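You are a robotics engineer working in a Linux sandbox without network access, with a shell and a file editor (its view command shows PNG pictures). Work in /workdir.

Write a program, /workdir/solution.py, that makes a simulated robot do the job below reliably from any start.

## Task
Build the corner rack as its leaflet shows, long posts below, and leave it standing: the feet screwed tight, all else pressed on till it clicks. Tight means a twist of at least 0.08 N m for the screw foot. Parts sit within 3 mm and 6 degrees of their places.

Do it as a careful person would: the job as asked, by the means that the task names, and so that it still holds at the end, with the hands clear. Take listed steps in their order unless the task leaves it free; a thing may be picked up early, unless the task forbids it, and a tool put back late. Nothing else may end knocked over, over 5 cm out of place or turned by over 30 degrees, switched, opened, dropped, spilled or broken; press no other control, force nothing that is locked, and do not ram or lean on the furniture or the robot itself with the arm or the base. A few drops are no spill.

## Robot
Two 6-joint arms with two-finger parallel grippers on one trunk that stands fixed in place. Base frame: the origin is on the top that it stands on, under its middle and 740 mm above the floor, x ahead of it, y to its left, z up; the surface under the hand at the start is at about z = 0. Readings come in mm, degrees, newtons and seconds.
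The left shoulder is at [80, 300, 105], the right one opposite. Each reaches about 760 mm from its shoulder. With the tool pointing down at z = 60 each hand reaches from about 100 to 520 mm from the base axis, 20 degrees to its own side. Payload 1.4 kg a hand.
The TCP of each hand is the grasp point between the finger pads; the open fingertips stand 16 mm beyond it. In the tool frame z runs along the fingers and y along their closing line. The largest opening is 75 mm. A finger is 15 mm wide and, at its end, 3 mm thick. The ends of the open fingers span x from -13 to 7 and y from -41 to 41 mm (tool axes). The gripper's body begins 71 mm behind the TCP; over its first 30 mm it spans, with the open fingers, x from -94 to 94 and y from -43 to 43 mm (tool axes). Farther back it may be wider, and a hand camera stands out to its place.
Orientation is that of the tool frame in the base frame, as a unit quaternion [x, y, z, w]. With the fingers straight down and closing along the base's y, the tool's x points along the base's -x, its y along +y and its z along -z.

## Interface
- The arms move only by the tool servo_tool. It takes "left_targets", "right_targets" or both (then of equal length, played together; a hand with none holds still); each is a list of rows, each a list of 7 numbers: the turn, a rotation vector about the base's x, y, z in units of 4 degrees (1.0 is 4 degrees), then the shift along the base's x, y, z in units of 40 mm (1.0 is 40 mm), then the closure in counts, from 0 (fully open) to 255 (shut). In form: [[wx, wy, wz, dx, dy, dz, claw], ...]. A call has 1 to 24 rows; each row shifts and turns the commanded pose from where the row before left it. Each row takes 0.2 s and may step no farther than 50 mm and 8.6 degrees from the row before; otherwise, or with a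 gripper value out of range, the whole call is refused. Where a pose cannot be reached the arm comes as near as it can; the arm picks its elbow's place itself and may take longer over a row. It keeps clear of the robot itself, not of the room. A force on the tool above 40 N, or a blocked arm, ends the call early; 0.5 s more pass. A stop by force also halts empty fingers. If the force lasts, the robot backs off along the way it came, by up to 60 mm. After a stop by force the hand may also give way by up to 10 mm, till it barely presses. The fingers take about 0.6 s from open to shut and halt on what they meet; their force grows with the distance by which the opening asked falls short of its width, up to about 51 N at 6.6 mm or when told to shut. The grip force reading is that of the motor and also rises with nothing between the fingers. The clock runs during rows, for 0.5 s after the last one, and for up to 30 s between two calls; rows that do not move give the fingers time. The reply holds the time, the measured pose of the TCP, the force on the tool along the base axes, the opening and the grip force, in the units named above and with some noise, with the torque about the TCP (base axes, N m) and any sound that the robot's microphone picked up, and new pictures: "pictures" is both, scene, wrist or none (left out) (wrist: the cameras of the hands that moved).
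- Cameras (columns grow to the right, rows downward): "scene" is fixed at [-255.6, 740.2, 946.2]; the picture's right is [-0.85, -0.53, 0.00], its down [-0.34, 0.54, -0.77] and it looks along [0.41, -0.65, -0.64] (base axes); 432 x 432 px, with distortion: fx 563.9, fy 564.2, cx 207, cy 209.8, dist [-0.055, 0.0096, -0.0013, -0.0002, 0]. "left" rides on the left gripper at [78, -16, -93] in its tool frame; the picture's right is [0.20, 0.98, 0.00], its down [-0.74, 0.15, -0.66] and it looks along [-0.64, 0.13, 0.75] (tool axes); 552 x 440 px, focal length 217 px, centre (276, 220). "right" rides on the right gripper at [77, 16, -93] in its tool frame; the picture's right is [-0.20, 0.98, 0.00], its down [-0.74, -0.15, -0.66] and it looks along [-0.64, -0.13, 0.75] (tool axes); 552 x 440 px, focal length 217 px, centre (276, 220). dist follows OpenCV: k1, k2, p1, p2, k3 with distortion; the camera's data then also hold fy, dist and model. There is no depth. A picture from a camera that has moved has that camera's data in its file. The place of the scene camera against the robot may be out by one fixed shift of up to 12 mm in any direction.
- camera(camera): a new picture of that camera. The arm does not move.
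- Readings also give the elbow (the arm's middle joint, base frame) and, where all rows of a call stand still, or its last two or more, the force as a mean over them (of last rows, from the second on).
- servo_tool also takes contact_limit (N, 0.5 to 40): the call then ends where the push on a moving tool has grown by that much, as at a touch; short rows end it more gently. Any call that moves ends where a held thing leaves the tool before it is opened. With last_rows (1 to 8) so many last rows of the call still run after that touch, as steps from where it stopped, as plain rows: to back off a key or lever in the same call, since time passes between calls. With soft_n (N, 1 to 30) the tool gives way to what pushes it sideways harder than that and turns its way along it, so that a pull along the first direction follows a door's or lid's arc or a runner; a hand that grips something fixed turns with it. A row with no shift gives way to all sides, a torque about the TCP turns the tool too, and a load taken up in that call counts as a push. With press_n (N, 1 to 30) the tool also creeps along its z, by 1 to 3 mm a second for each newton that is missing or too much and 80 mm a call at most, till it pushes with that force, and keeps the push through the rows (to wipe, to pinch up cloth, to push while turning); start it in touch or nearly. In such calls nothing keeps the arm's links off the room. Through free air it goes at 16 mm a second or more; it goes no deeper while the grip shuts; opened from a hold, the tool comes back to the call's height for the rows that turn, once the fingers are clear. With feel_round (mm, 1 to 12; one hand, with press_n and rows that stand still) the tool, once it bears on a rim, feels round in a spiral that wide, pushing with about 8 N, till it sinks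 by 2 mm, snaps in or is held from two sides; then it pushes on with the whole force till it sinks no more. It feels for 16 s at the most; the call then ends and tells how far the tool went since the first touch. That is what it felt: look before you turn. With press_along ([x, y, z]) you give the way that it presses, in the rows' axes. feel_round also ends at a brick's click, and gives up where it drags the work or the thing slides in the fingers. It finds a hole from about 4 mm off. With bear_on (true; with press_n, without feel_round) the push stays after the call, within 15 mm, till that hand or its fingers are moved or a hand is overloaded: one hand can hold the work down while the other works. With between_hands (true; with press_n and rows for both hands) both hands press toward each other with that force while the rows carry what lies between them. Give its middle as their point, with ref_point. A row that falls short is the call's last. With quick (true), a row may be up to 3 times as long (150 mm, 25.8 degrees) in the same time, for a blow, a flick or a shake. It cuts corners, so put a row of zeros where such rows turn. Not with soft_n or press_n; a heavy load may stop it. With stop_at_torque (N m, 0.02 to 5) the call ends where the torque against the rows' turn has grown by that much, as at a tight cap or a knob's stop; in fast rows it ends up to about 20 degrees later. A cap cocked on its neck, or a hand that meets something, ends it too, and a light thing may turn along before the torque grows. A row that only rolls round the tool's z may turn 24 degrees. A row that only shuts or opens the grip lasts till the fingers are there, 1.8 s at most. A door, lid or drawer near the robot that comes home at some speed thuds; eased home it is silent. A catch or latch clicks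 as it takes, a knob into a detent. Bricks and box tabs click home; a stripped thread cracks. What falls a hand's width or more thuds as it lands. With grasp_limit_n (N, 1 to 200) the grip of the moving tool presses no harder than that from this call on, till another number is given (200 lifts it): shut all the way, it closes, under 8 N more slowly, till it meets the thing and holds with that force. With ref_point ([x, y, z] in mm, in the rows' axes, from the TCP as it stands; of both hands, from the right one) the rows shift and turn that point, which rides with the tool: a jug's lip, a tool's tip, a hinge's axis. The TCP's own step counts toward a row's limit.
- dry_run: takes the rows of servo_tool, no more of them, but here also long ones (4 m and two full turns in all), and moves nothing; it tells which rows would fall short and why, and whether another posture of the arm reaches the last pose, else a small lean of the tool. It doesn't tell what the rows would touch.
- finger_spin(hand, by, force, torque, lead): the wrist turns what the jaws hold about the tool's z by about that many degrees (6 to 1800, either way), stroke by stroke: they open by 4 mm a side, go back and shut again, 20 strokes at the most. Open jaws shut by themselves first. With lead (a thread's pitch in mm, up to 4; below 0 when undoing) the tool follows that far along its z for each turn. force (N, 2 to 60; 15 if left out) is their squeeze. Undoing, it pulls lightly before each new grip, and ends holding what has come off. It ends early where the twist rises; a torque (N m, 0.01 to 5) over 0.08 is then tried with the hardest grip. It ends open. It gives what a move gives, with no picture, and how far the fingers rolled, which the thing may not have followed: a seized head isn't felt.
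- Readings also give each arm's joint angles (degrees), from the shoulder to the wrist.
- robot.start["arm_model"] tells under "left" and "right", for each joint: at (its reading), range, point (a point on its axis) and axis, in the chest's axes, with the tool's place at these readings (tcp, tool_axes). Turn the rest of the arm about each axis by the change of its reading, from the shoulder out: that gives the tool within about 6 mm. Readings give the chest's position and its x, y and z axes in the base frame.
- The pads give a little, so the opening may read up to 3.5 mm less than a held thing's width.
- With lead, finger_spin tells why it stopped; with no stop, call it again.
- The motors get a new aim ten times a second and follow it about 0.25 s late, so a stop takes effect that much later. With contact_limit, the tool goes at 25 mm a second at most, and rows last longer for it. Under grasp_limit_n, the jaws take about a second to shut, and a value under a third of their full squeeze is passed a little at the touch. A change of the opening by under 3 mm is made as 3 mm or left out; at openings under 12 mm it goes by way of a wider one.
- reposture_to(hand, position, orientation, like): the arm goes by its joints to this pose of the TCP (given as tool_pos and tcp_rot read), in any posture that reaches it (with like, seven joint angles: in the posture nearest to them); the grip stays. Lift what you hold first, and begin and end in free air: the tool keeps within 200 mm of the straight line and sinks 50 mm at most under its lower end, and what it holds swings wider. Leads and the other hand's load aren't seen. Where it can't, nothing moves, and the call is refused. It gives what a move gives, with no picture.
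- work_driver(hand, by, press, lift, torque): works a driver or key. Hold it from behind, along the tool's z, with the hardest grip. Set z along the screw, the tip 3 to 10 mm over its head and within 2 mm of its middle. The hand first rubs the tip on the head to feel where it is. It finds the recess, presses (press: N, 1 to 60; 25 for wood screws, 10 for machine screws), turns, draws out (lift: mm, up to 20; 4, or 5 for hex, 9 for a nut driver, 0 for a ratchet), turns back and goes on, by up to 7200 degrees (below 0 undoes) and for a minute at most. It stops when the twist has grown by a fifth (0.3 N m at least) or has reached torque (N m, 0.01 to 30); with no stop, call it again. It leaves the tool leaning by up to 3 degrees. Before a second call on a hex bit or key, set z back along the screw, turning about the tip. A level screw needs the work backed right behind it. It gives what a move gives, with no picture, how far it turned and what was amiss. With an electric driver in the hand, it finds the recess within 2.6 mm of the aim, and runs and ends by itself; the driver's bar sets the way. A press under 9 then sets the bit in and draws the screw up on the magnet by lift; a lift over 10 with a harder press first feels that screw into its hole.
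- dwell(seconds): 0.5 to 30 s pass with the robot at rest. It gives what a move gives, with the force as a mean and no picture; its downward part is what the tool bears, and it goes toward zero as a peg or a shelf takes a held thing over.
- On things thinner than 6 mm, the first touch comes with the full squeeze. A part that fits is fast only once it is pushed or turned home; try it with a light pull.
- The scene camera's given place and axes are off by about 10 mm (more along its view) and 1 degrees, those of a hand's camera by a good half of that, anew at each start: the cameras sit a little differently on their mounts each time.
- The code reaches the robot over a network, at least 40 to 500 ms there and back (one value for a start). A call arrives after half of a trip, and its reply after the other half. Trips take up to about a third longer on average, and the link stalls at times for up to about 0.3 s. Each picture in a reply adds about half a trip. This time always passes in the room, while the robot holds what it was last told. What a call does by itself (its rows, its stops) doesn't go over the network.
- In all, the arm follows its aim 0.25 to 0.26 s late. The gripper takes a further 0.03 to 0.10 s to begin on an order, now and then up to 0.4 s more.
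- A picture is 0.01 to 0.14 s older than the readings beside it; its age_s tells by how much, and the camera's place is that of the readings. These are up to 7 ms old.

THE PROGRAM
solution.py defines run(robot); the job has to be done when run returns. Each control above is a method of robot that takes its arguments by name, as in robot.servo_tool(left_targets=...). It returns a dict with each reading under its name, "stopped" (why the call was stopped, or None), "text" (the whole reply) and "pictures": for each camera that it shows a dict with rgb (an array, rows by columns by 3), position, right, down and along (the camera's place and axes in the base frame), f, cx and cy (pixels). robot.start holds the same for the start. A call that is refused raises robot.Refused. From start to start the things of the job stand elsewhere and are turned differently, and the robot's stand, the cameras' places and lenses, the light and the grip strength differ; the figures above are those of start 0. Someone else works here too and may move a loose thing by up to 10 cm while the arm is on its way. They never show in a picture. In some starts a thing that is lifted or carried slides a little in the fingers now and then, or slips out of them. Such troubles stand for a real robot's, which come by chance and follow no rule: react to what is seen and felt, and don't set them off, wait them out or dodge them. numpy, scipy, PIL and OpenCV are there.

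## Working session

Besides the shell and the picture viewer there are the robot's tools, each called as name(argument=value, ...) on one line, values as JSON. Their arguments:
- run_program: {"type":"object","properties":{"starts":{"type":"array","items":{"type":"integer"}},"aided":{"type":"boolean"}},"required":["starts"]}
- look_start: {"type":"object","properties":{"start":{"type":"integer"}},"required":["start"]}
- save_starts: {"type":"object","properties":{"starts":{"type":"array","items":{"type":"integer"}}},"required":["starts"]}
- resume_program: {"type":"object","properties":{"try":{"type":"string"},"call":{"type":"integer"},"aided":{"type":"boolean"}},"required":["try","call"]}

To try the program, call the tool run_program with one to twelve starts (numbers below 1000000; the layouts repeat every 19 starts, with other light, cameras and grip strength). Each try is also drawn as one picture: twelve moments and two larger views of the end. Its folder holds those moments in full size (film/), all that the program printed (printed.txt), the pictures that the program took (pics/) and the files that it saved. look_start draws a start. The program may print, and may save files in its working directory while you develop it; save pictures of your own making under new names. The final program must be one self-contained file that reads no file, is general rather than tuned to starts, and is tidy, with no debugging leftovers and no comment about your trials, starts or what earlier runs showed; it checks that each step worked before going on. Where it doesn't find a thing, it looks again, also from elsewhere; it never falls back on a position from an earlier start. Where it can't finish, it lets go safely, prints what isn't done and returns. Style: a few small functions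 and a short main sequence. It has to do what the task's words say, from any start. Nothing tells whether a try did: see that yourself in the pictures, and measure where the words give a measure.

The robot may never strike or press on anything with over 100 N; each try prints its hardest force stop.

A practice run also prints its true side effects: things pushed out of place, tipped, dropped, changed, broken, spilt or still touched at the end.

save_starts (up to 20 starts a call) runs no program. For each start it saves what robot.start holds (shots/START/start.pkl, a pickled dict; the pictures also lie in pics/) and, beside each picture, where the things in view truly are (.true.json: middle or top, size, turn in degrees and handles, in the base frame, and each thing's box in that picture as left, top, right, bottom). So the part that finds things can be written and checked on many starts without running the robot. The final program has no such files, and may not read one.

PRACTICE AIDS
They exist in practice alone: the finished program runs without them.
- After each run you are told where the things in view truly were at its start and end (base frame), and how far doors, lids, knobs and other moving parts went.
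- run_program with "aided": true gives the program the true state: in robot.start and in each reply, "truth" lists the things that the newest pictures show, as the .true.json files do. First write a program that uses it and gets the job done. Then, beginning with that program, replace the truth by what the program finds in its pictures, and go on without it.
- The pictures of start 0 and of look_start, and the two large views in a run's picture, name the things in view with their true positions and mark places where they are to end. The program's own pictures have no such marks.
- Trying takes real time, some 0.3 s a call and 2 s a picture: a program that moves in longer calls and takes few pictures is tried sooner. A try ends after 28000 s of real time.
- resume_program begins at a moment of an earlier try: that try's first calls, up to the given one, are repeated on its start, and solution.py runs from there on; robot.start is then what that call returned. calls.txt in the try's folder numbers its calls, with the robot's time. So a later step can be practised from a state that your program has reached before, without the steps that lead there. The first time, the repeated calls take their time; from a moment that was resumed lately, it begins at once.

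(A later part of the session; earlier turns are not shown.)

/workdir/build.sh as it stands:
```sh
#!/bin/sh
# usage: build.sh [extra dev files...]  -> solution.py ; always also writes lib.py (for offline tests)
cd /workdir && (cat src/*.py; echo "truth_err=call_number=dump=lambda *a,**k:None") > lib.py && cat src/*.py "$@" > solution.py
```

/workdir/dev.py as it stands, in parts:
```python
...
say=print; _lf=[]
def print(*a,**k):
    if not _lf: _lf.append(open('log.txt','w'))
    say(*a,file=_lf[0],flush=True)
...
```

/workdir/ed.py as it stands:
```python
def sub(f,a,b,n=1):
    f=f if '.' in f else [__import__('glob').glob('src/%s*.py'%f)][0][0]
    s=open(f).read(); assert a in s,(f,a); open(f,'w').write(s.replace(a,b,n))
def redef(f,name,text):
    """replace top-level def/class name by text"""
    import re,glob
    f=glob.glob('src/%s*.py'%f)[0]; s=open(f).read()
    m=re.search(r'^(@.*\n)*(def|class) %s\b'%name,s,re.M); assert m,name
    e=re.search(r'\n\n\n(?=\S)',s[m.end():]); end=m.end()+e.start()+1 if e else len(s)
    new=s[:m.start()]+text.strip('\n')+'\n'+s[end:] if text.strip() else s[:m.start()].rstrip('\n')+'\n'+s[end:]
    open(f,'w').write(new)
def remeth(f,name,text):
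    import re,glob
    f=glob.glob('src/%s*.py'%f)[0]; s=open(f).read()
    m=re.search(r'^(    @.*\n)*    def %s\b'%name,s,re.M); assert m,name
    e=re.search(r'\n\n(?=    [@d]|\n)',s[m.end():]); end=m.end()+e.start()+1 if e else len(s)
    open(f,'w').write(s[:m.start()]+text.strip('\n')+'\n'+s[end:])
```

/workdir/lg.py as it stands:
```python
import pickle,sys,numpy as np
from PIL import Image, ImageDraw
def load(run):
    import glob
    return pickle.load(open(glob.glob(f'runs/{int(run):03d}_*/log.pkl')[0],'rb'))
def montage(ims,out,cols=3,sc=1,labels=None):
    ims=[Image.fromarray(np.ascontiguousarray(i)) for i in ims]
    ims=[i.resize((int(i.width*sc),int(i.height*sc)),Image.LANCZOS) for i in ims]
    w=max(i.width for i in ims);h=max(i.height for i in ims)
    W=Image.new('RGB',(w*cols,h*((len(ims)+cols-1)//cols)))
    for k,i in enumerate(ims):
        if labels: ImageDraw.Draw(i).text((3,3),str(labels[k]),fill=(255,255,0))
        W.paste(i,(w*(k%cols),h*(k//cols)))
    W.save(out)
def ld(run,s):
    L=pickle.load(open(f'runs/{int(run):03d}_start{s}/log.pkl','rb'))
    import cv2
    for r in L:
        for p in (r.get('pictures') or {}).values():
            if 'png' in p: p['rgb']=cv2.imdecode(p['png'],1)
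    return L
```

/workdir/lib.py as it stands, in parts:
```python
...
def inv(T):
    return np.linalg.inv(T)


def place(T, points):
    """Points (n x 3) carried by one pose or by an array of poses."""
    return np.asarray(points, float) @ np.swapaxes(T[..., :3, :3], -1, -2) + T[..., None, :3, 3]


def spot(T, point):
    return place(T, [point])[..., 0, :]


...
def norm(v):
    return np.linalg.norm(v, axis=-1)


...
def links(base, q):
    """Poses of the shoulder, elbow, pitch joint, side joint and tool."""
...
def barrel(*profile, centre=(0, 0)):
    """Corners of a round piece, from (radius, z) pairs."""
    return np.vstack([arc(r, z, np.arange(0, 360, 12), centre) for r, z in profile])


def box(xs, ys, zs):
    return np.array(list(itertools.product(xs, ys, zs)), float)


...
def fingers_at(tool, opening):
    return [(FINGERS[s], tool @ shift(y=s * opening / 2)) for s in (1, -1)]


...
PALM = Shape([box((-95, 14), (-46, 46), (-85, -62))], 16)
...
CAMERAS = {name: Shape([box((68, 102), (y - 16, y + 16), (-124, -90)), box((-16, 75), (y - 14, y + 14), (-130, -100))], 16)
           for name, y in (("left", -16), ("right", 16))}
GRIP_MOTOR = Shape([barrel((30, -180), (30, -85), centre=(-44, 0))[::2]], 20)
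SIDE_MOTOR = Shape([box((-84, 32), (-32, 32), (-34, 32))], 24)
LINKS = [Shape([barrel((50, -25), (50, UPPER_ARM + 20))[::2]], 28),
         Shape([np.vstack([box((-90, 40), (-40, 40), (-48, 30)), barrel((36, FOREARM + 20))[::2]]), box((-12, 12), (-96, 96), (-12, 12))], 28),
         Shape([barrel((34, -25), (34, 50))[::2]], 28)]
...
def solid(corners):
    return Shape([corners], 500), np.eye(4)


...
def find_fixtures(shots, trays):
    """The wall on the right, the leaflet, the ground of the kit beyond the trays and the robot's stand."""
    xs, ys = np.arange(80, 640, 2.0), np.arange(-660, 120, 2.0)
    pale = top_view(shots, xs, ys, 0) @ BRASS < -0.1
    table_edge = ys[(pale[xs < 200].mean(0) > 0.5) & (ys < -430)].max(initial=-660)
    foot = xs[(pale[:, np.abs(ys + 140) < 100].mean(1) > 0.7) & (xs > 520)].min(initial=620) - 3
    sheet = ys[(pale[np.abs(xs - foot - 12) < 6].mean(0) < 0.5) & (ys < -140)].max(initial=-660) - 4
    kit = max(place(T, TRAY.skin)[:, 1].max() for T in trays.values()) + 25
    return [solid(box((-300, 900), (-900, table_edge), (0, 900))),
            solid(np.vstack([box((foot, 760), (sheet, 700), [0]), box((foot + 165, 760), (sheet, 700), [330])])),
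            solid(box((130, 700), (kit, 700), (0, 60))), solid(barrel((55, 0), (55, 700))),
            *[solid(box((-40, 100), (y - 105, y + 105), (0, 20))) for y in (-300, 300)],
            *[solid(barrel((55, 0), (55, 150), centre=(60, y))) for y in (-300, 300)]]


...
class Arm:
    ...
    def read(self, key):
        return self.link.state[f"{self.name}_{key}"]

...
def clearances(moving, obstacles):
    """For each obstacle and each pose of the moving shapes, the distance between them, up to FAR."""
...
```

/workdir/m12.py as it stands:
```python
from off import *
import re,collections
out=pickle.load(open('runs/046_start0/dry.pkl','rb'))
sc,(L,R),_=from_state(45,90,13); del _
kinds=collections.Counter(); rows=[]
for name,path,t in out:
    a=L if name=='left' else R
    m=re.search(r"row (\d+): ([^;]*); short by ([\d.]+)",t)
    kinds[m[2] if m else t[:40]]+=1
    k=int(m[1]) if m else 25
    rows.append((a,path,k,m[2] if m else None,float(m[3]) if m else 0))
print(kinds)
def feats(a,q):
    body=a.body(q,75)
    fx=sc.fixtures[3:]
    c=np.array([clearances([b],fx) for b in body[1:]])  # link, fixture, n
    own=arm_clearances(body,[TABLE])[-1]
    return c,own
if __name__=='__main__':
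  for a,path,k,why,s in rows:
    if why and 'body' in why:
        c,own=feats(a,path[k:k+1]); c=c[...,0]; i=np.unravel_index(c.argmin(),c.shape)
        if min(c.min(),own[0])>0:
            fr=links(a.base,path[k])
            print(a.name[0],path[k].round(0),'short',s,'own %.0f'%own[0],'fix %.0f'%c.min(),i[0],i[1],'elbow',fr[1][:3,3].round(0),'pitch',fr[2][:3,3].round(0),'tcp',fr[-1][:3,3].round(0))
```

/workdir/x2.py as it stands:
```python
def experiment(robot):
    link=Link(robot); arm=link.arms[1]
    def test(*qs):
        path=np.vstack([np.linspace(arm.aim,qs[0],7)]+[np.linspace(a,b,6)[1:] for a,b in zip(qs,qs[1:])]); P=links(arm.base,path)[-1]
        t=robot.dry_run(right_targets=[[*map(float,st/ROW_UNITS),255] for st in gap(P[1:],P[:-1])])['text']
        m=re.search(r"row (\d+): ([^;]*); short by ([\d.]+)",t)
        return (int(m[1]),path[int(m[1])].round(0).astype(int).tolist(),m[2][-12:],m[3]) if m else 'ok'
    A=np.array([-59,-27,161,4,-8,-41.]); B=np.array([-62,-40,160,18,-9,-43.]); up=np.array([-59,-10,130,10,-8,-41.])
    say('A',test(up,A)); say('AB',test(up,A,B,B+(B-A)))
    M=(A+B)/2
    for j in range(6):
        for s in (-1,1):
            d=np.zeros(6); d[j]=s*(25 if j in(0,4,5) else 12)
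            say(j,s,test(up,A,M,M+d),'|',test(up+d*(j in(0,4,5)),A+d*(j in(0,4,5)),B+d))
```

run_program(starts=[0], aided=true)

```text
start 0: the program ran to its end; ended at 13 s after 26 calls; force stops 0; side effects: none; picture: runs/047_start0/film.png
truly, at the start (base frame, mm): grey corner tray middle [407.0, -135.0, 15.0], turned 70.0 degrees; screw foot middle [270.0, -304.0, 23.0], turned -90.0 degrees; screw foot middle [270.0, -360.0, 23.0], turned -90.0 degrees; screw foot middle [270.0, -416.0, 23.0], turned -90.0 degrees; long post middle [438.0, -304.0, 59.0], turned -90.0 degrees; long post middle [438.0, -360.0, 59.0], turned -90.0 degrees; long post middle [438.0, -416.0, 59.0], turned -90.0 degrees; pink corner tray middle [267.0, 128.0, 15.0], turned -95.0 degrees; short post middle [382.0, -304.0, 43.0], turned -90.0 degrees; short post middle [382.0, -360.0, 43.0], turned -90.0 degrees; short post middle [382.0, -416.0, 43.0], turned -90.0 degrees; white corner tray middle [461.0, 124.0, 15.0], turned -92.0 degrees; post finial middle [545.0, -390.0, 11.0], turned 137.0 degrees; post finial middle [199.0, -200.0, 11.0], turned -10.0 degrees; post finial middle [218.0, -394.0, 11.0], turned -96.0 degrees; guard rail middle [451.0, -480.0, 4.0], turned 177.0 degrees
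truly, at the end (base frame, mm): grey corner tray middle [407.0, -135.0, 15.0], turned 70.0 degrees; screw foot middle [270.0, -304.0, 23.0], turned -90.0 degrees; screw foot middle [270.0, -360.0, 23.0], turned -90.0 degrees; screw foot middle [270.0, -416.0, 23.0], turned -90.0 degrees; long post middle [438.0, -304.0, 59.0], turned -90.0 degrees; long post middle [438.0, -360.0, 59.0], turned -90.0 degrees; long post middle [438.0, -416.0, 59.0], turned -90.0 degrees; pink corner tray middle [267.0, 128.0, 15.0], turned -95.0 degrees; short post middle [382.0, -304.0, 43.0], turned -90.0 degrees; short post middle [382.0, -360.0, 43.0], turned -90.0 degrees; short post middle [382.0, -416.0, 43.0], turned -90.0 degrees; white corner tray middle [461.0, 124.0, 15.0], turned -92.0 degrees; post finial middle [545.0, -390.0, 11.0], turned 137.0 degrees; post finial middle [199.0, -200.0, 11.0], turned -10.0 degrees; post finial middle [218.0, -394.0, 11.0], turned -96.0 degrees; guard rail middle [451.0, -480.0, 4.0], turned 177.0 degrees
A ok
AB (17, [-63, -43, 160, 21, -9, -43], "robot's body", '7.0')
0 -1 ok | ok
0 1 ok | ok
1 -1 ok | ok
1 1 (21, [-60, -22, 160, 11, -8, -42], "robot's body", '7.0') | (15, [-61, -28, 160, 15, -9, -43], "robot's body", '9.0')
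2 -1 ok | ok
2 1 (17, [-60, -34, 163, 11, -8, -42], "robot's body", '4.0') | (13, [-60, -32, 165, 10, -8, -42], "robot's body", '15.0')
3 -1 ok | ok
3 1 (18, [-60, -34, 160, 16, -8, -42], "robot's body", '6.0') | (13, [-60, -32, 161, 14, -8, -42], "robot's body", '3.0')
4 -1 ok | ok
4 1 ok | ok
5 -1 ok | ok
5 1 (18, [-60, -34, 160, 11, -8, -32], "robot's body", '4.0') | (12, [-60, -30, 161, 7, -8, -16], "robot's body", '6.0')
calls 27 real 4 MB 102
```

```bash
cd /workdir; cat > m14.py <<'E'
from m12 import *
ev=[[-63,-43,160,21,-9,-43],[-60,-22,160,11,-8,-42],[-61,-28,160,15,-9,-43],[-60,-34,163,11,-8,-42],[-60,-34,160,16,-8,-42],[-60,-34,160,11,-8,-32],[-60,-30,161,7,-8,-16],[-62,-40,160,18,-9,-43],[-56,-36,155,22,-9,-39]]
for q in ev:
    fr=links(R.base,q); c=spot(fr[-1],(85,16,-107)); print(q,'cam',c.round(0),'r %.0f'%norm((c-R.base)[:2]),'tcp',fr[-1][:3,3].round(0), 'in upper arm frame',place(inv(fr[0]),[c])[0].round(0))
# raw-model clearances at first failing rows and at last passing rows, by link/obstacle
import collections
def raw(a,q):
    *frames,side,tool=links(a.base,q)
    body=[*zip(LINKS,frames),(SIDE_MOTOR,side),(GRIP_MOTOR,tool),(CAMERAS[a.name],tool),(PALM,tool),*fingers_at(tool,75)]
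    c=np.array([clearances([b],sc.fixtures[3:]) for b in body[1:]]); back=inv(body[0][1])
    own=np.array([clearances([(s,back@T)],[(LINKS[0],np.eye(4))])*1 if k>=3 else np.full((1,len(q)),25.) for k,(s,T) in enumerate(body[1:])])
    return np.concatenate([c,own],1)
res=collections.defaultdict(list)
for a,path,k,why,s in rows:
    if why and 'body' in why:
        c=raw(a,path[k-1:k+1]); i=np.unravel_index(c[...,1].argmin(),c.shape[:2]); res[(int(i[0]),int(i[1]))].append((round(c[i][0]),round(c[i][1]),round(s)))
for k,v in sorted(res.items()): print(k,len(v),sorted(v,key=lambda x:-x[1])[:9])
E
python3 m14.py | cut -c1-220
```

```text
Counter({'every row is in reach': 491, "the arm would meet the robot's body": 177, 'the arm would meet the other arm': 32})
[-63, -43, 160, 21, -9, -43] cam [  48. -423.   63.] r 123 tcp [ 159. -501.   38.] in upper arm frame [ 32. -66. -88.]
[-60, -22, 160, 11, -8, -42] cam [  59. -430.   30.] r 130 tcp [ 168. -499.  -17.] in upper arm frame [  57.  -65. -104.]
[-61, -28, 160, 15, -9, -43] cam [  55. -427.   40.] r 127 tcp [ 165. -497.   -2.] in upper arm frame [ 48. -66. -99.]
[-60, -34, 163, 11, -8, -42] cam [  59. -429.   38.] r 129 tcp [ 171. -504.    9.] in upper arm frame [  38.  -65. -106.]
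[-60, -34, 160, 16, -8, -42] cam [  58. -428.   50.] r 128 tcp [ 170. -502.   17.] in upper arm frame [ 44. -65. -96.]
[-60, -34, 160, 11, -8, -32] cam [  78. -423.   45.] r 124 tcp [ 182. -511.   26.] in upper arm frame [  46.  -46. -103.]
[-60, -30, 161, 7, -8, -16] cam [ 104. -399.   32.] r 108 tcp [ 190. -504.   11.] in upper arm frame [  39.  -12. -107.]
[-62, -40, 160, 18, -9, -43] cam [  54. -429.   59.] r 129 tcp [ 165. -506.   35.] in upper arm frame [ 40. -66. -94.]
[-56, -36, 155, 22, -9, -39] cam [  74. -426.   72.] r 127 tcp [ 190. -495.   42.] in upper arm frame [ 55. -59. -82.]
(0, 0) 8 [(14, 2, 16), (14, -1, 20), (11, -11, 36), (7, -17, 8), (-50, -28, 38), (-50, -61, 7), (-59, -63, 7), (-54, -63, 4)]
(1, 0) 4 [(-32, -56, 24), (-65, -57, 25), (-58, -59, 37), (-60, -62, 8)]
(2, 0) 12 [(6, -17, 3), (-30, -51, 9), (-32, -56, 8), (-35, -57, 26), (-38, -57, 22), (-62, -57, 8), (-49, -58, 15), (-59, -59, 17), (-37, -60, 17)]
(3, 0) 6 [(-42, -53, 34), (-60, -57, 10), (-31, -59, 8), (-60, -61, 17), (-55, -61, 6), (-56, -62, 9)]
(3, 3) 1 [(13, 0, 7)]
(4, 0) 24 [(16, -1, 12), (6, -15, 18), (-31, -38, 5), (-57, -40, 32), (-56, -43, 39), (-33, -47, 23), (-37, -47, 15), (-52, -47, 5), (-59, -50, 43)]
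(4, 2) 1 [(1, -5, 17)]
(4, 3) 3 [(-7, -16, 4), (-19, -19, 15), (-23, -24, 12)]
(4, 4) 1 [(-8, -14, 7)]
(4, 5) 32 [(2, -2, 13), (0, -5, 26), (-4, -13, 4), (-13, -14, 7), (-4, -14, 5), (-5, -17, 4), (-19, -17, 11), (-10, -22, 6), (-13, -22, 9)]
(5, 0) 11 [(-44, -55, 18), (-46, -56, 30), (-38, -56, 21), (-45, -57, 16), (-55, -57, 28), (-42, -57, 9), (-52, -58, 4), (-58, -58, 7), (-37, -58, 27)]
(5, 3) 2 [(-7, -17, 6), (-14, -24, 14)]
(5, 5) 1 [(15, 4, 4)]
(6, 0) 12 [(8, 9, 7), (4, 7, 21), (-49, -43, 9), (-25, -44, 5), (-33, -45, 14), (-57, -50, 22), (-30, -50, 22), (-47, -54, 23), (-37, -54, 33)]
(6, 1) 5 [(11, 1, 4), (12, -3, 14), (5, -5, 6), (-3, -8, 20), (-4, -13, 9)]
(6, 2) 4 [(20, 17, 11), (19, 13, 11), (12, -3, 24), (0, -8, 20)]
(6, 3) 3 [(-5, -16, 7), (-7, -24, 16), (-21, -33, 16)]
(6, 4) 1 [(-27, -36, 14)]
(6, 5) 14 [(25, 20, 12), (21, 11, 10), (4, -10, 4), (-2, -11, 5), (2, -11, 6), (-6, -14, 4), (-14, -20, 8), (-9, -22, 18), (-14, -23, 17)]
(7, 0) 9 [(2, -18, 12), (-18, -30, 23), (-40, -49, 8), (-36, -52, 20), (-57, -56, 35), (-33, -56, 8), (-59, -57, 23), (-57, -58, 22), (-42, -59, 7)]
(7, 1) 6 [(23, 20, 4), (16, 14, 8), (8, 9, 14), (7, -1, 5), (-3, -8, 19), (-15, -15, 20)]
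(7, 2) 2 [(5, -9, 13), (-8, -10, 10)]
(7, 3) 2 [(-9, -25, 3), (-25, -32, 19)]
(7, 4) 3 [(-4, -10, 8), (-12, -22, 7), (13, -24, 16)]
(7, 5) 10 [(21, 16, 13), (14, 0, 8), (-4, -17, 8), (-2, -18, 16), (-5, -20, 4), (-11, -21, 8), (-19, -24, 13), (-8, -24, 14), (-13, -27, 6)]
```

```bash
cd /workdir; cat > m15.py <<'E'
from m12 import *
ev=np.array([[-63,-43,160,21,-9,-43],[-60,-22,160,11,-8,-42],[-61,-28,160,15,-9,-43],[-60,-34,163,11,-8,-42],[-60,-34,160,16,-8,-42],[-60,-34,160,11,-8,-32],[-60,-30,161,7,-8,-16],[-62,-40,160,18,-9,-43],[-56,-36,155,22,-9,-39],[-76,-28,149,58,0,92],[75,-32,152,58,16,-95],[62,-31,152,56,8,-108],[40,-34,144,74,-6,-111]],float)
def cl(a,q,fx,op=75):
    *frames,side,tool=links(a.base,q)
    body=[*zip(LINKS,frames),(SIDE_MOTOR,side),(GRIP_MOTOR,tool),(CAMERAS[a.name],tool),(PALM,tool),*fingers_at(tool,op)]
    return np.array([clearances([b],fx).min(0) for b in body[1:]])
P={a:np.vstack([p[max(k-6,1):k] for b,p,k,w,s in rows if b is a]) for a in (L,R)}
for h in (20,40,50,60,70,80):
  for x1,w in((100,105),(95,100),(105,110)):
    fx=[solid(box((-40,x1),(y-w,y+w),(0,h))) for y in (-300,300)]
    c=np.hstack([cl(a,P[a],fx) for a in (L,R)])
    print(h,x1,w,'passing min by link',np.sort(c,1)[:,2].round(0),'fail',cl(R,ev,fx,35).min(0).round(0))
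E
python3 m15.py | cut -c1-220
```

```text
Counter({'every row is in reach': 491, "the arm would meet the robot's body": 177, 'the arm would meet the other arm': 32})
20 100 105 passing min by link [ 25.  25.  25.  25.  16.   1.  -6. -13.] fail [ 8.  4.  2.  6.  5. -1. -3. 11. 18.  5. 22. 21. 25.]
20 95 100 passing min by link [ 25.  25.  25.  25.  16.   3.  -6. -12.] fail [10.  7.  7. 10. 10.  4.  2. 12. 18.  7. 24. 23. 25.]
20 105 110 passing min by link [ 25.  25.  25.  23.  16.  -4. -10. -13.] fail [ 8. -1. -3.  1.  3. -2. -8.  6. 18.  1. 20. 20. 25.]
40 100 105 passing min by link [ 25.  25.  25.  25.   7.  -3. -15. -14.] fail [  0.  -5.  -4.  -6.   3.  -3. -14.   7.   5.  -1.   6.   7.  25.]
40 95 100 passing min by link [ 25.  25.  25.  25.  10.   2. -10. -12.] fail [  5.  -0.  -3.  -1.   3.  -3. -12.  10.   8.   1.   8.   7.  25.]
40 105 110 passing min by link [ 25.  25.  24.  18.   2.  -7. -20. -18.] fail [ -5. -10.  -4. -10.  -0.  -6. -14.   2.   1.  -4.   6.   7.  22.]
50 100 105 passing min by link [ 25.  25.  25.  20.   2.  -6. -15. -14.] fail [  0.  -5.  -8.  -6.  -7. -13. -17.  -0.   3.  -6.  -2.  -3.  22.]
50 95 100 passing min by link [ 25.  25.  25.  25.   3.  -1. -10. -12.] fail [  3.  -0.  -3.  -1.  -2.  -9. -12.  -0.   8.  -3.  -2.  -0.  25.]
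50 105 110 passing min by link [ 25.  25.  24.  17.   0.  -8. -20. -18.] fail [ -5. -10. -13. -11.  -7. -13. -22.  -0.  -2.  -9.  -2.  -3.  18.]
60 100 105 passing min by link [ 25.  25.  15.  16.  -5.  -6. -15. -19.] fail [ -7.  -5.  -8.  -6.  -7. -14. -17.  -6.   3. -11. -12. -10.  16.]
60 95 100 passing min by link [ 25.  25.  20.  16.  -3.  -1. -10. -17.] fail [ -7.  -0.  -3.  -1.  -2.  -9. -12.  -1.   4.  -7. -10. -10.  18.]
60 105 110 passing min by link [ 25.  25.  14.  15.  -7. -11. -20. -19.] fail [ -7. -10. -13. -11. -12. -19. -22. -10.  -2. -13. -12. -10.  15.]
70 100 105 passing min by link [ 25.  25.  15.  10.  -8.  -6. -15. -22.] fail [-13.  -5.  -8.  -6.  -7. -14. -17.  -6.  -6. -16. -20. -18.  12.]
70 95 100 passing min by link [ 25.  25.  18.  14.  -4.  -4. -11. -17.] fail [ -8.  -0.  -3.  -1.  -2.  -9. -12.  -1.  -3. -13. -20. -13.  14.]
70 105 110 passing min by link [ 25.  25.  10.   6. -13. -11. -20. -26.] fail [-17. -10. -13. -11. -12. -19. -22. -11.  -6. -17. -20. -20.   8.]
80 100 105 passing min by link [ 25.  25.   8.   4. -14. -11. -18. -25.] fail [-13.  -5.  -8.  -6.  -7. -14. -17.  -6.  -8. -20. -29. -21.   4.]
80 95 100 passing min by link [ 25.  25.   8.   7. -10.  -7. -15. -21.] fail [ -8.  -0.  -3.  -1.  -2.  -9. -12.  -1.  -3. -15. -24. -21.   7.]
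80 105 110 passing min by link [ 25.  25.   8.   4. -14. -14. -20. -27.] fail [-18. -10. -13. -11. -12. -19. -22. -11. -13. -23. -30. -23.   4.]
```

```bash
cd /workdir
python3 - <<'E'
from off import *
L=ld(45,82)
calls=[(k,L[k]['call'],L[k]['kw']) for k in range(1390,1402)]
open('x2.py','w').write('CALLS='+repr(calls)+'''
def experiment(robot):
    def tr(tag):
        r=robot.camera(camera='scene'); cv2.imwrite('s_%s.png'%tag,r['pictures']['scene']['rgb'][...,::-1])
        say(tag,[(t['name'][:5],[round(v) for v in t['centre']],round(t['yaw']),round(t['tilt'])) for t in r['truth'] if 'tray' in t['name']])
    tr('start')
    for k,c,kw in CALLS:
        key=[x for x in kw if 'targets' in x][0]
        chunks=[kw[key][i:i+5] for i in range(0,len(kw[key]),5)] if k>=1398 else [kw[key]]
        for i,ch in enumerate(chunks):
            r=getattr(robot,c)(**dict(kw,**{key:ch})); say('  ',r['left_tool_pos'],r['left_ft_force'],r['stopped']); tr('%d_%d'%(k,i))
''')
E
./build.sh dev.py x2.py
```

```text
(no output)
```

resume_program(try="045_start82", call=1389, aided=true)

```text
start 82: the program ran to its end; ended at 3197 s after 41 calls; force stops 3, the hardest at 40 N; side effects: none; picture: runs/048_start82/film.png
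truly, at the start (base frame, mm): grey corner tray middle [326.0, -82.0, 15.0], turned 94.0 degrees; screw foot middle [270.0, -254.0, 23.0], turned -90.0 degrees; screw foot middle [270.0, -310.0, 23.0], turned -90.0 degrees; screw foot middle [270.0, -366.0, 23.0], turned -90.0 degrees; long post middle [438.0, -254.0, 59.0], turned -90.0 degrees; long post middle [438.0, -310.0, 59.0], turned -90.0 degrees; long post middle [438.0, -366.0, 59.0], turned -90.0 degrees; pink corner tray middle [240.0, 169.0, 15.0], turned 28.0 degrees; short post middle [382.0, -254.0, 43.0], turned -90.0 degrees; short post middle [382.0, -310.0, 43.0], turned -90.0 degrees; short post middle [382.0, -366.0, 43.0], turned -90.0 degrees; white corner tray middle [469.0, 160.0, 15.0], turned -90.0 degrees; post finial middle [512.0, -94.0, 11.0], turned -174.0 degrees; post finial middle [173.0, -232.0, 11.0], turned -23.0 degrees; post finial middle [387.0, -420.0, 11.0], turned 179.0 degrees; guard rail middle [511.0, -377.0, 4.0], turned 41.0 degrees
truly, at the end (base frame, mm): grey corner tray middle [606.0, 49.0, 74.0], turned -126.0 degrees; screw foot middle [670.0, 109.0, 35.0], turned 54.0 degrees; screw foot middle [624.0, 45.0, 136.0], turned 54.0 degrees; screw foot middle [565.0, -36.0, 57.0], turned 54.0 degrees; long post middle [565.0, 88.0, 136.0], turned 54.0 degrees; long post middle [506.0, 6.0, 57.0], turned 54.0 degrees; long post middle [612.0, 152.0, 35.0], turned 54.0 degrees; pink corner tray middle [516.0, 114.0, 74.0], turned -126.0 degrees; short post middle [489.0, 143.0, 136.0], turned 54.0 degrees; short post middle [430.0, 62.0, 57.0], turned 54.0 degrees; short post middle [536.0, 207.0, 36.0], turned 54.0 degrees; white corner tray middle [453.0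, 160.0, 74.0], turned -126.0 degrees; post finial middle [512.0, -94.0, 11.0], turned -174.0 degrees; post finial middle [442.0, 177.0, 136.0], turned -126.0 degrees; post finial middle [383.0, 96.0, 57.0], turned -126.0 degrees; guard rail middle [505.0, -387.0, 4.0], turned 35.0 degrees
.5, 21.0, 246.3] [-0.3, -0.7, 0.3] None
1397_0 [('grey ', [246, -44, 41], -162, 17), ('pink ', [236, -14, 147], -162, 17), ('white', [230, 7, 222], -162, 17)]
   [209.8, 61.7, 208.8] [-0.8, 0.4, -0.4] None
1398_0 [('grey ', [327, -41, 51], -171, 31), ('pink ', [317, 14, 145], -171, 31), ('white', [310, 53, 213], -171, 31)]
   [286.0, 131.1, 199.3] [-2.3, -2.3, -2.4] None
1398_1 [('grey ', [411, 29, 53], -168, 33), ('pink ', [394, 87, 145], -168, 33), ('white', [382, 129, 210], -168, 33)]
   [314.2, 239.5, 185.5] [-3.3, -0.9, -4.4] None
1398_2 [('grey ', [468, 166, 58], -151, 40), ('pink ', [428, 224, 143], -151, 40), ('white', [400, 265, 204], -151, 40)]
   [309.8, 297.4, 187.5] [-1.3, -0.4, -2.4] None
1398_3 [('grey ', [472, 251, 62], -134, 44), ('pink ', [420, 307, 142], -134, 44), ('white', [383, 346, 198], -134, 44)]
   [305.9, 300.0, 186.6] [-1.6, -0.7, -2.6] None
1399_0 [('grey ', [474, 266, 69], -122, 56), ('pink ', [401, 319, 131], -122, 56), ('white', [349, 357, 176], -122, 56)]
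   [369.8, 231.1, 201.2] [-12.0, 1.0, 10.7] None
1400_0 [('grey ', [517, 235, 59], -118, 40), ('pink ', [453, 266, 143], -118, 40), ('white', [407, 288, 203], -118, 40)]
   [444.8, 162.7, 188.7] [1.7, 1.1, 1.9] stopped in row 5 (left hand): the force on the tool passed its limit at 40 N (the readings are from after the stop); the commanded pose is now the measured one
1400_1 [('grey ', [614, 118, 66], -138, 48), ('pink ', [552, 172, 139], -138, 48), ('white', [507, 210, 191], -138, 48)]
   [469.7, 90.7, 178.5] [4.3, -1.1, 2.6] stopped in row 5 (left hand): the force on the tool passed its limit at 40 N (the readings are from after the stop); the commanded pose is now the measured one
1400_2 [('grey ', [628, 10, 68], -151, 50), ('pink ', [576, 77, 139], -151, 50), ('white', [539, 124, 189], -151, 50)]
   [497.3, 45.5, 203.1] [-6.4, 11.9, 10.8] None
1400_3 [('grey ', [633, 7, 49], -148, 29), ('pink ', [602, 52, 145], -148, 29), ('white', [580, 83, 213], -148, 29)]
   [389.0, 116.2, 147.4] [3.3, -0.9, -0.2] None
1401_0 [('grey ', [606, 49, 74], -126, 90), ('pink ', [516, 114, 74], -126, 90), ('white', [453, 160, 74], -126, 90)]
   [273.1, 197.1, 146.9] [3.2, -1.3, 3.9] None
1401_1 [('grey ', [606, 49, 74], -126, 90), ('pink ', [516, 114, 74], -126, 90), ('white', [453, 160, 74], -126, 90)]
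   [166.6, 233.9, 136.9] [0.4, -1.7, 0.9] None
1401_2 [('grey ', [606, 49, 74], -126, 90), ('pink ', [516, 114, 74], -126, 90), ('white', [453, 160, 74], -126, 90)]
calls 42 real 35 MB 103
```

```bash
cd /workdir; head -20 runs/048_start82/printed.txt | cut -c1-200; python3 - <<'E'
import cv2,numpy as np
ims=[cv2.resize(cv2.imread(f'runs/048_start82/s_{t}.png')[90:330,130:370],None,fx=2,fy=2,interpolation=cv2.INTER_CUBIC) for t in ('start','1391_0','1394_0','1397_0','1398_0','1398_3')]
cv2.imwrite('tmp.png',np.vstack([np.hstack(ims[:3]),np.hstack(ims[3:])]))
E
```

```text
start [('grey ', [254, -57, 32], -171, 1), ('pink ', [254, -56, 142], -171, 1), ('white', [254, -55, 220], -171, 1)]
   [139.9, -33.1, 261.9] [2.0, 0.6, 1.9] stopped in row 12 (left hand): the arm was blocked; the commanded pose is now the measured one
1390_0 [('grey ', [253, -59, 32], -170, 1), ('pink ', [252, -57, 142], -170, 1), ('white', [252, -55, 220], -170, 1)]
   [138.5, -44.3, 258.5] [1.4, 0.6, 2.3] stopped in row 12 (left hand): the arm was blocked; the commanded pose is now the measured one
1391_0 [('grey ', [250, -66, 31], -170, 0), ('pink ', [250, -65, 142], -170, 0), ('white', [250, -65, 220], -170, 0)]
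   [138.3, -44.0, 260.3] [1.1, -1.9, -0.6] None
1392_0 [('grey ', [250, -66, 31], -170, 0), ('pink ', [250, -66, 141], -170, 0), ('white', [250, -65, 220], -170, 0)]
   [138.3, -43.4, 257.1] [1.6, 0.1, -0.7] None
1393_0 [('grey ', [250, -66, 31], -170, 0), ('pink ', [250, -66, 141], -170, 0), ('white', [250, -66, 220], -170, 0)]
   [124.3, -12.5, 254.6] [0.9, -1.0, 1.4] None
1394_0 [('grey ', [249, -58, 36], -168, 8), ('pink ', [245, -44, 145], -168, 8), ('white', [243, -34, 223], -168, 8)]
   [121.9, -11.7, 253.8] [1.5, 0.5, 0.8] None
1395_0 [('grey ', [248, -56, 36], -166, 8), ('pink ', [244, -41, 145], -167, 8), ('white', [242, -31, 223], -167, 8)]
   [121.8, -11.7, 253.9] [1.4, -0.1, 0.2] None
1396_0 [('grey ', [248, -56, 36], -166, 8), ('pink ', [244, -41, 145], -166, 8), ('white', [242, -31, 223], -167, 8)]
   [108.5, 21.0, 246.3] [-0.3, -0.7, 0.3] None
1397_0 [('grey ', [246, -44, 41], -162, 17), ('pink ', [236, -14, 147], -162, 17), ('white', [230, 7, 222], -162, 17)]
   [209.8, 61.7, 208.8] [-0.8, 0.4, -0.4] None
1398_0 [('grey ', [327, -41, 51], -171, 31), ('pink ', [317, 14, 145], -171, 31), ('white', [310, 53, 213], -171, 31)]
   [286.0, 131.1, 199.3] [-2.3, -2.3, -2.4] None
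```

View /workdir/tmp.png

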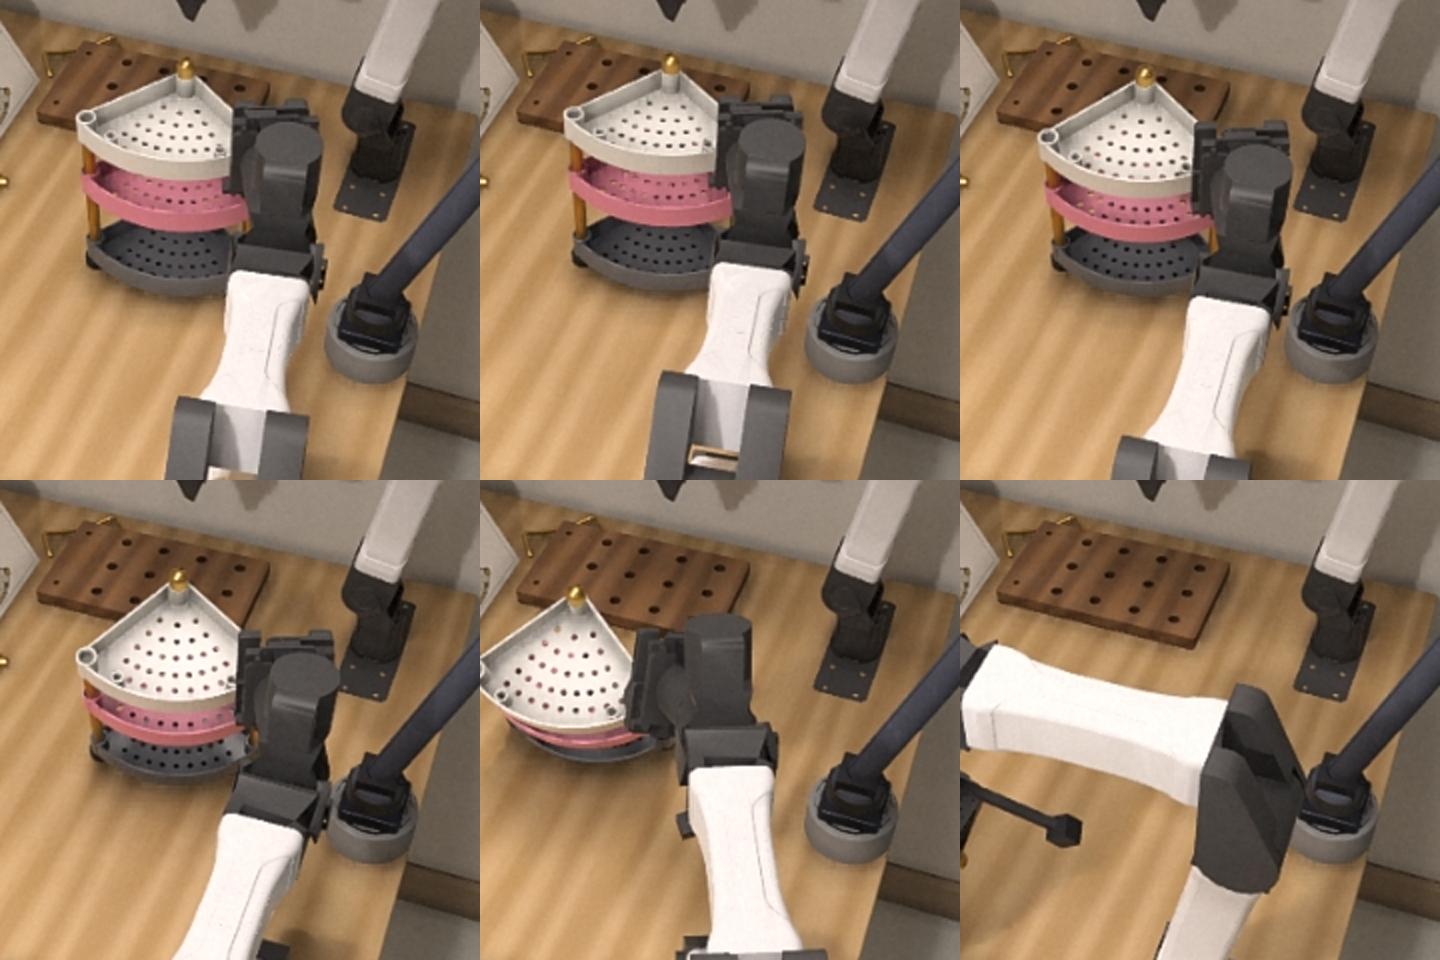

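```bash
cd /workdir; python3 - <<'E'
s=open('x2.py').read()
s=s.replace("r=robot.camera(camera='scene');","[cv2.imwrite('%s_%s.png'%(c[0],tag),robot.camera(camera=c)['pictures'][c]['rgb'][...,::-1]) for c in ('left','right')]; r=robot.camera(camera='left');").replace("cv2.imwrite('s_%s.png'%tag,r['pictures']['scene']['rgb'][...,::-1])","").replace("if 'tray' in t['name']","if 'finial' in t['name'] or 'white' in t['name']").replace("in CALLS:","in CALLS[:9]:")
open('x2.py','w').write(s)
E
./build.sh dev.py x2.py
```

```text
(no output)
```

resume_program(try="045_start82", call=1389, aided=true)

```text
start 82: the program ran to its end; ended at 3190 s after 51 calls; force stops 0; side effects: rk top is still touched; picture: runs/049_start82/film.png
truly, at the start (base frame, mm): grey corner tray middle [326.0, -82.0, 15.0], turned 94.0 degrees; screw foot middle [270.0, -254.0, 23.0], turned -90.0 degrees; screw foot middle [270.0, -310.0, 23.0], turned -90.0 degrees; screw foot middle [270.0, -366.0, 23.0], turned -90.0 degrees; long post middle [438.0, -254.0, 59.0], turned -90.0 degrees; long post middle [438.0, -310.0, 59.0], turned -90.0 degrees; long post middle [438.0, -366.0, 59.0], turned -90.0 degrees; pink corner tray middle [240.0, 169.0, 15.0], turned 28.0 degrees; short post middle [382.0, -254.0, 43.0], turned -90.0 degrees; short post middle [382.0, -310.0, 43.0], turned -90.0 degrees; short post middle [382.0, -366.0, 43.0], turned -90.0 degrees; white corner tray middle [469.0, 160.0, 15.0], turned -90.0 degrees; post finial middle [512.0, -94.0, 11.0], turned -174.0 degrees; post finial middle [173.0, -232.0, 11.0], turned -23.0 degrees; post finial middle [387.0, -420.0, 11.0], turned 179.0 degrees; guard rail middle [511.0, -377.0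, 4.0], turned 41.0 degrees
truly, at the end (base frame, mm): grey corner tray middle [474.0, 261.0, 67.0], turned -127.0 degrees; screw foot middle [523.0, 333.0, 26.0], turned 26.0 degrees; screw foot middle [518.0, 232.0, 105.0], turned 52.0 degrees; screw foot middle [414.0, 190.0, 43.0], turned 65.0 degrees; long post middle [476.0, 269.0, 150.0], turned -30.0 degrees; long post middle [372.0, 227.0, 89.0], turned 63.0 degrees; long post middle [481.0, 370.0, 72.0], turned 9.0 degrees; pink corner tray middle [410.0, 318.0, 136.0], turned -127.0 degrees; short post middle [421.0, 318.0, 209.0], turned 34.0 degrees; short post middle [317.0, 275.0, 148.0], turned 62.0 degrees; white corner tray middle [364.0, 358.0, 185.0], turned -127.0 degrees; post finial middle [512.0, -94.0, 11.0], turned -174.0 degrees; post finial middle [387.0, 348.0, 246.0], turned -111.0 degrees; post finial middle [283.0, 305.0, 184.0], turned -178.0 degrees; guard rail middle [511.0, -377.0, 4.0], turned 41.0 degrees; little drawer middle [270.0, 364.0, 19.0], turned -180.0 degrees
 [('white', [251, -56, 221], -170, 2), ('post ', [512, -94, 11], -174, 90), ('post ', [261, -118, 242], -147, 2), ('post ', [157, -42, 241], 123, 8)]
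   [138.6, -44.8, 259.5] [2.8, 1.3, 1.7] stopped in row 12 (left hand): the arm was blocked; the commanded pose is now the measured one
1391_0 [('white', [249, -66, 220], -171, 0), ('post ', [512, -94, 11], -174, 90), ('post ', [260, -128, 239], -147, 0), ('post ', [156, -54, 239], 123, 1)]
   [138.3, -44.1, 260.0] [1.9, -0.3, -0.4] None
1392_0 [('white', [249, -66, 220], -171, 0), ('post ', [512, -94, 11], -174, 90), ('post ', [259, -128, 239], -147, 0), ('post ', [155, -54, 239], 123, 0)]
   [136.0, -43.2, 257.0] [0.5, 0.5, 0.4] None
1393_0 [('white', [249, -67, 220], -171, 0), ('post ', [512, -94, 11], -174, 90), ('post ', [259, -129, 239], -147, 0), ('post ', [155, -55, 239], 123, 0)]
   [124.2, -12.7, 254.4] [2.6, -1.7, 2.2] None
1394_0 [('white', [243, -36, 223], -169, 8), ('post ', [512, -94, 11], -174, 90), ('post ', [254, -95, 251], -146, 8), ('post ', [149, -23, 238], 125, 8)]
   [121.5, -11.8, 253.8] [1.0, -0.5, 1.2] None
1395_0 [('white', [242, -33, 223], -168, 8), ('post ', [512, -94, 11], -174, 90), ('post ', [254, -91, 251], -144, 8), ('post ', [147, -23, 238], 126, 8)]
   [121.4, -11.8, 253.8] [0.9, -0.6, 1.1] None
1396_0 [('white', [241, -33, 223], -168, 8), ('post ', [512, -94, 11], -174, 90), ('post ', [254, -91, 251], -144, 8), ('post ', [147, -23, 238], 126, 8)]
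   [108.2, 21.2, 246.1] [1.4, -1.3, 1.5] None
1397_0 [('white', [229, 7, 222], -162, 17), ('post ', [512, -94, 11], -174, 90), ('post ', [245, -46, 259], -140, 17), ('post ', [133, 10, 233], 132, 17)]
   [209.1, 62.0, 208.7] [-2.2, 1.6, -3.3] None
1398_0 [('white', [310, 52, 213], -171, 31), ('post ', [512, -94, 11], -174, 90), ('post ', [316, 8, 262], -151, 31), ('post ', [215, 71, 214], 125, 31)]
   [285.2, 131.8, 198.0] [-3.7, -0.4, -3.7] None
1398_1 [('white', [381, 130, 210], -168, 34), ('post ', [512, -94, 11], -174, 90), ('post ', [387, 89, 261], -148, 34), ('post ', [286, 143, 205], 128, 34)]
   [313.8, 239.3, 185.1] [-1.7, 0.2, -4.7] None
1398_2 [('white', [400, 268, 202], -149, 41), ('post ', [512, -94, 11], -174, 90), ('post ', [415, 236, 258], -131, 41), ('post ', [305, 250, 194], 149, 41)]
   [306.9, 298.0, 187.4] [-1.5, -1.2, -1.7] None
1398_3 [('white', [364, 358, 185], -127, 51), ('post ', [512, -94, 11], -174, 90), ('post ', [387, 348, 246], -111, 51), ('post ', [283, 305, 184], -178, 51)]
calls 52 real 33 MB 107
```

```bash
cd /workdir; python3 - <<'E'
import cv2,numpy as np
ims=[cv2.resize(cv2.imread(f'runs/049_start82/l_{t}.png')[140:400,130:430],None,fx=1.7,fy=1.7,interpolation=cv2.INTER_CUBIC) for t in ('start','1391_0','1393_0','1394_0','1397_0','1398_1')]
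cv2.imwrite('tmp.png',np.vstack([np.hstack(ims[:3]),np.hstack(ims[3:])]))
E
```

```text
(no output)
```

View /workdir/tmp.png

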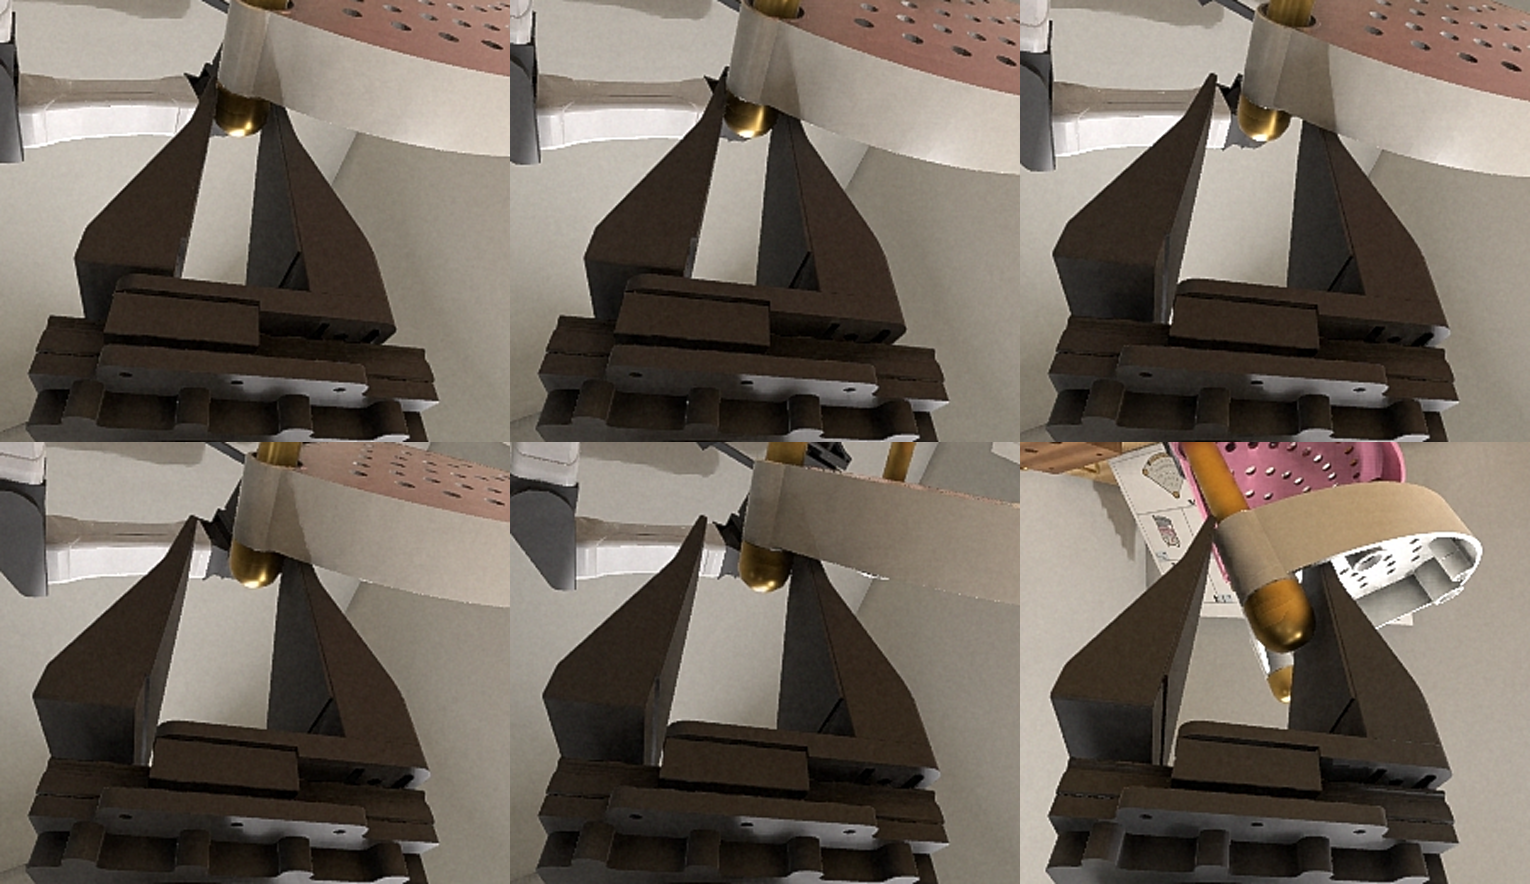

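```bash
cd /workdir; cat m1.py; python3 - <<'E'
from ed import *
sub('d',""",
            solid(box((130, 700), (kit, 700), (0, 60))), solid(barrel((55, 0), (55, 700))),
            *[solid(box((-40, 100), (y - 105, y + 105), (0, 20))) for y in (-300, 300)],
            *[solid(barrel((55, 0), (55, 150), centre=(60, y))) for y in (-300, 300)]]""",""",
            solid(box((130, 700), (kit, 700), (0, 60))), solid(barrel((55, 0), (55, 700))), *MOUNTS]""")
E
grep -n "def solid" -A3 src/*.py; grep -n "^TABLE" src/*.py; grep -n "push_costs" src/*.py
```

```text
from off import *
import sys
sc,(L,R),_=from_state(int(sys.argv[1]),int(sys.argv[2]),sys.argv[3])
part=min(sc.loose('finial'),key=lambda p:p.middle[1]); print(part.middle,heading(part.pose[:3,2]))
wall=sc.fixtures[0][0].pieces[0][:,1].max(); b=sc.the('block'); print('wall',wall,'block',place(b.pose,box((-142,142),(-84,84),[0]))[:,:2].round().tolist())
T0=shift(*-part.middle*[1,1,0])@part.pose; T0=turn(2,-heading(T0[:3,2]))@T0
H=(0,30,60,90,120,150,180,210,240,270,300,330); G={}
for h in H:
    part.pose=turn(2,h)@T0; G[h]=rough_grips(part); G[h]=G[h].only(spot(part.pose@G[h].tool,(0,0,-100))[:,1]>0)
xs=eval(sys.argv[4])
print('    ',' '.join('%12d'%x for x in xs))
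for dy in (38,32,27,23,20,17,14):
    row=[]
    for x in xs:
        s=''
        for h in H:
            part.pose=shift(x,wall+dy)@turn(2,h)@T0
            if sc.room_for(part,part.pose[None])[0]<-1: s+='#'; continue
            g=G[h]; ob=sc.obstacles(R,part); g=g.only(clearances([(s_,T) for s_,T in fingers_at(part.pose@g.tool,g.opening)],[sc.fixtures[0],(b.shape,b.pose)]).min(0)>0.2)
            c=best_ways(R,g,part.pose,ob,1).style.min(initial=np.inf) if len(g.style) else np.inf
            s+='.' if c>99 else str(min(9,int(c/2)))
        row.append(s)
    print('%4d'%dy,' '.join(row),flush=True)
src/d_find.py:151:def solid(corners):
src/d_find.py-152-    return Shape([corners], 500), np.eye(4)
src/d_find.py-153-
src/d_find.py-154-
src/d_find.py:155:TABLE = solid(box((-300, 900), (-900, 900), (-100, 0)))
src/g_plan.py:225:def push_costs(arm, tools):
src/g_plan.py:244:        costs = (costs + (push_costs(arm, (goal @ self.ways)[:, None] @ grips.tool) if part.shape.tint is BRASS else 0)).min(0)
src/h_skills.py:149:    costs += np.minimum(push_costs(arm, goals @ inv(part.offset)), 20) * (part.shape.tint is BRASS)
src/k_rack.py:219:        costs = station_costs(arm, tools, SHUT, scene.obstacles(arm)) + 7 * push_costs(arm, tools)
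src/k_rack.py:225:    print("   press", tray.name, arm.name, round(cost, 1), "tilt", round(180 - lean(tool)), push_costs(arm, tool))  # DEV
```

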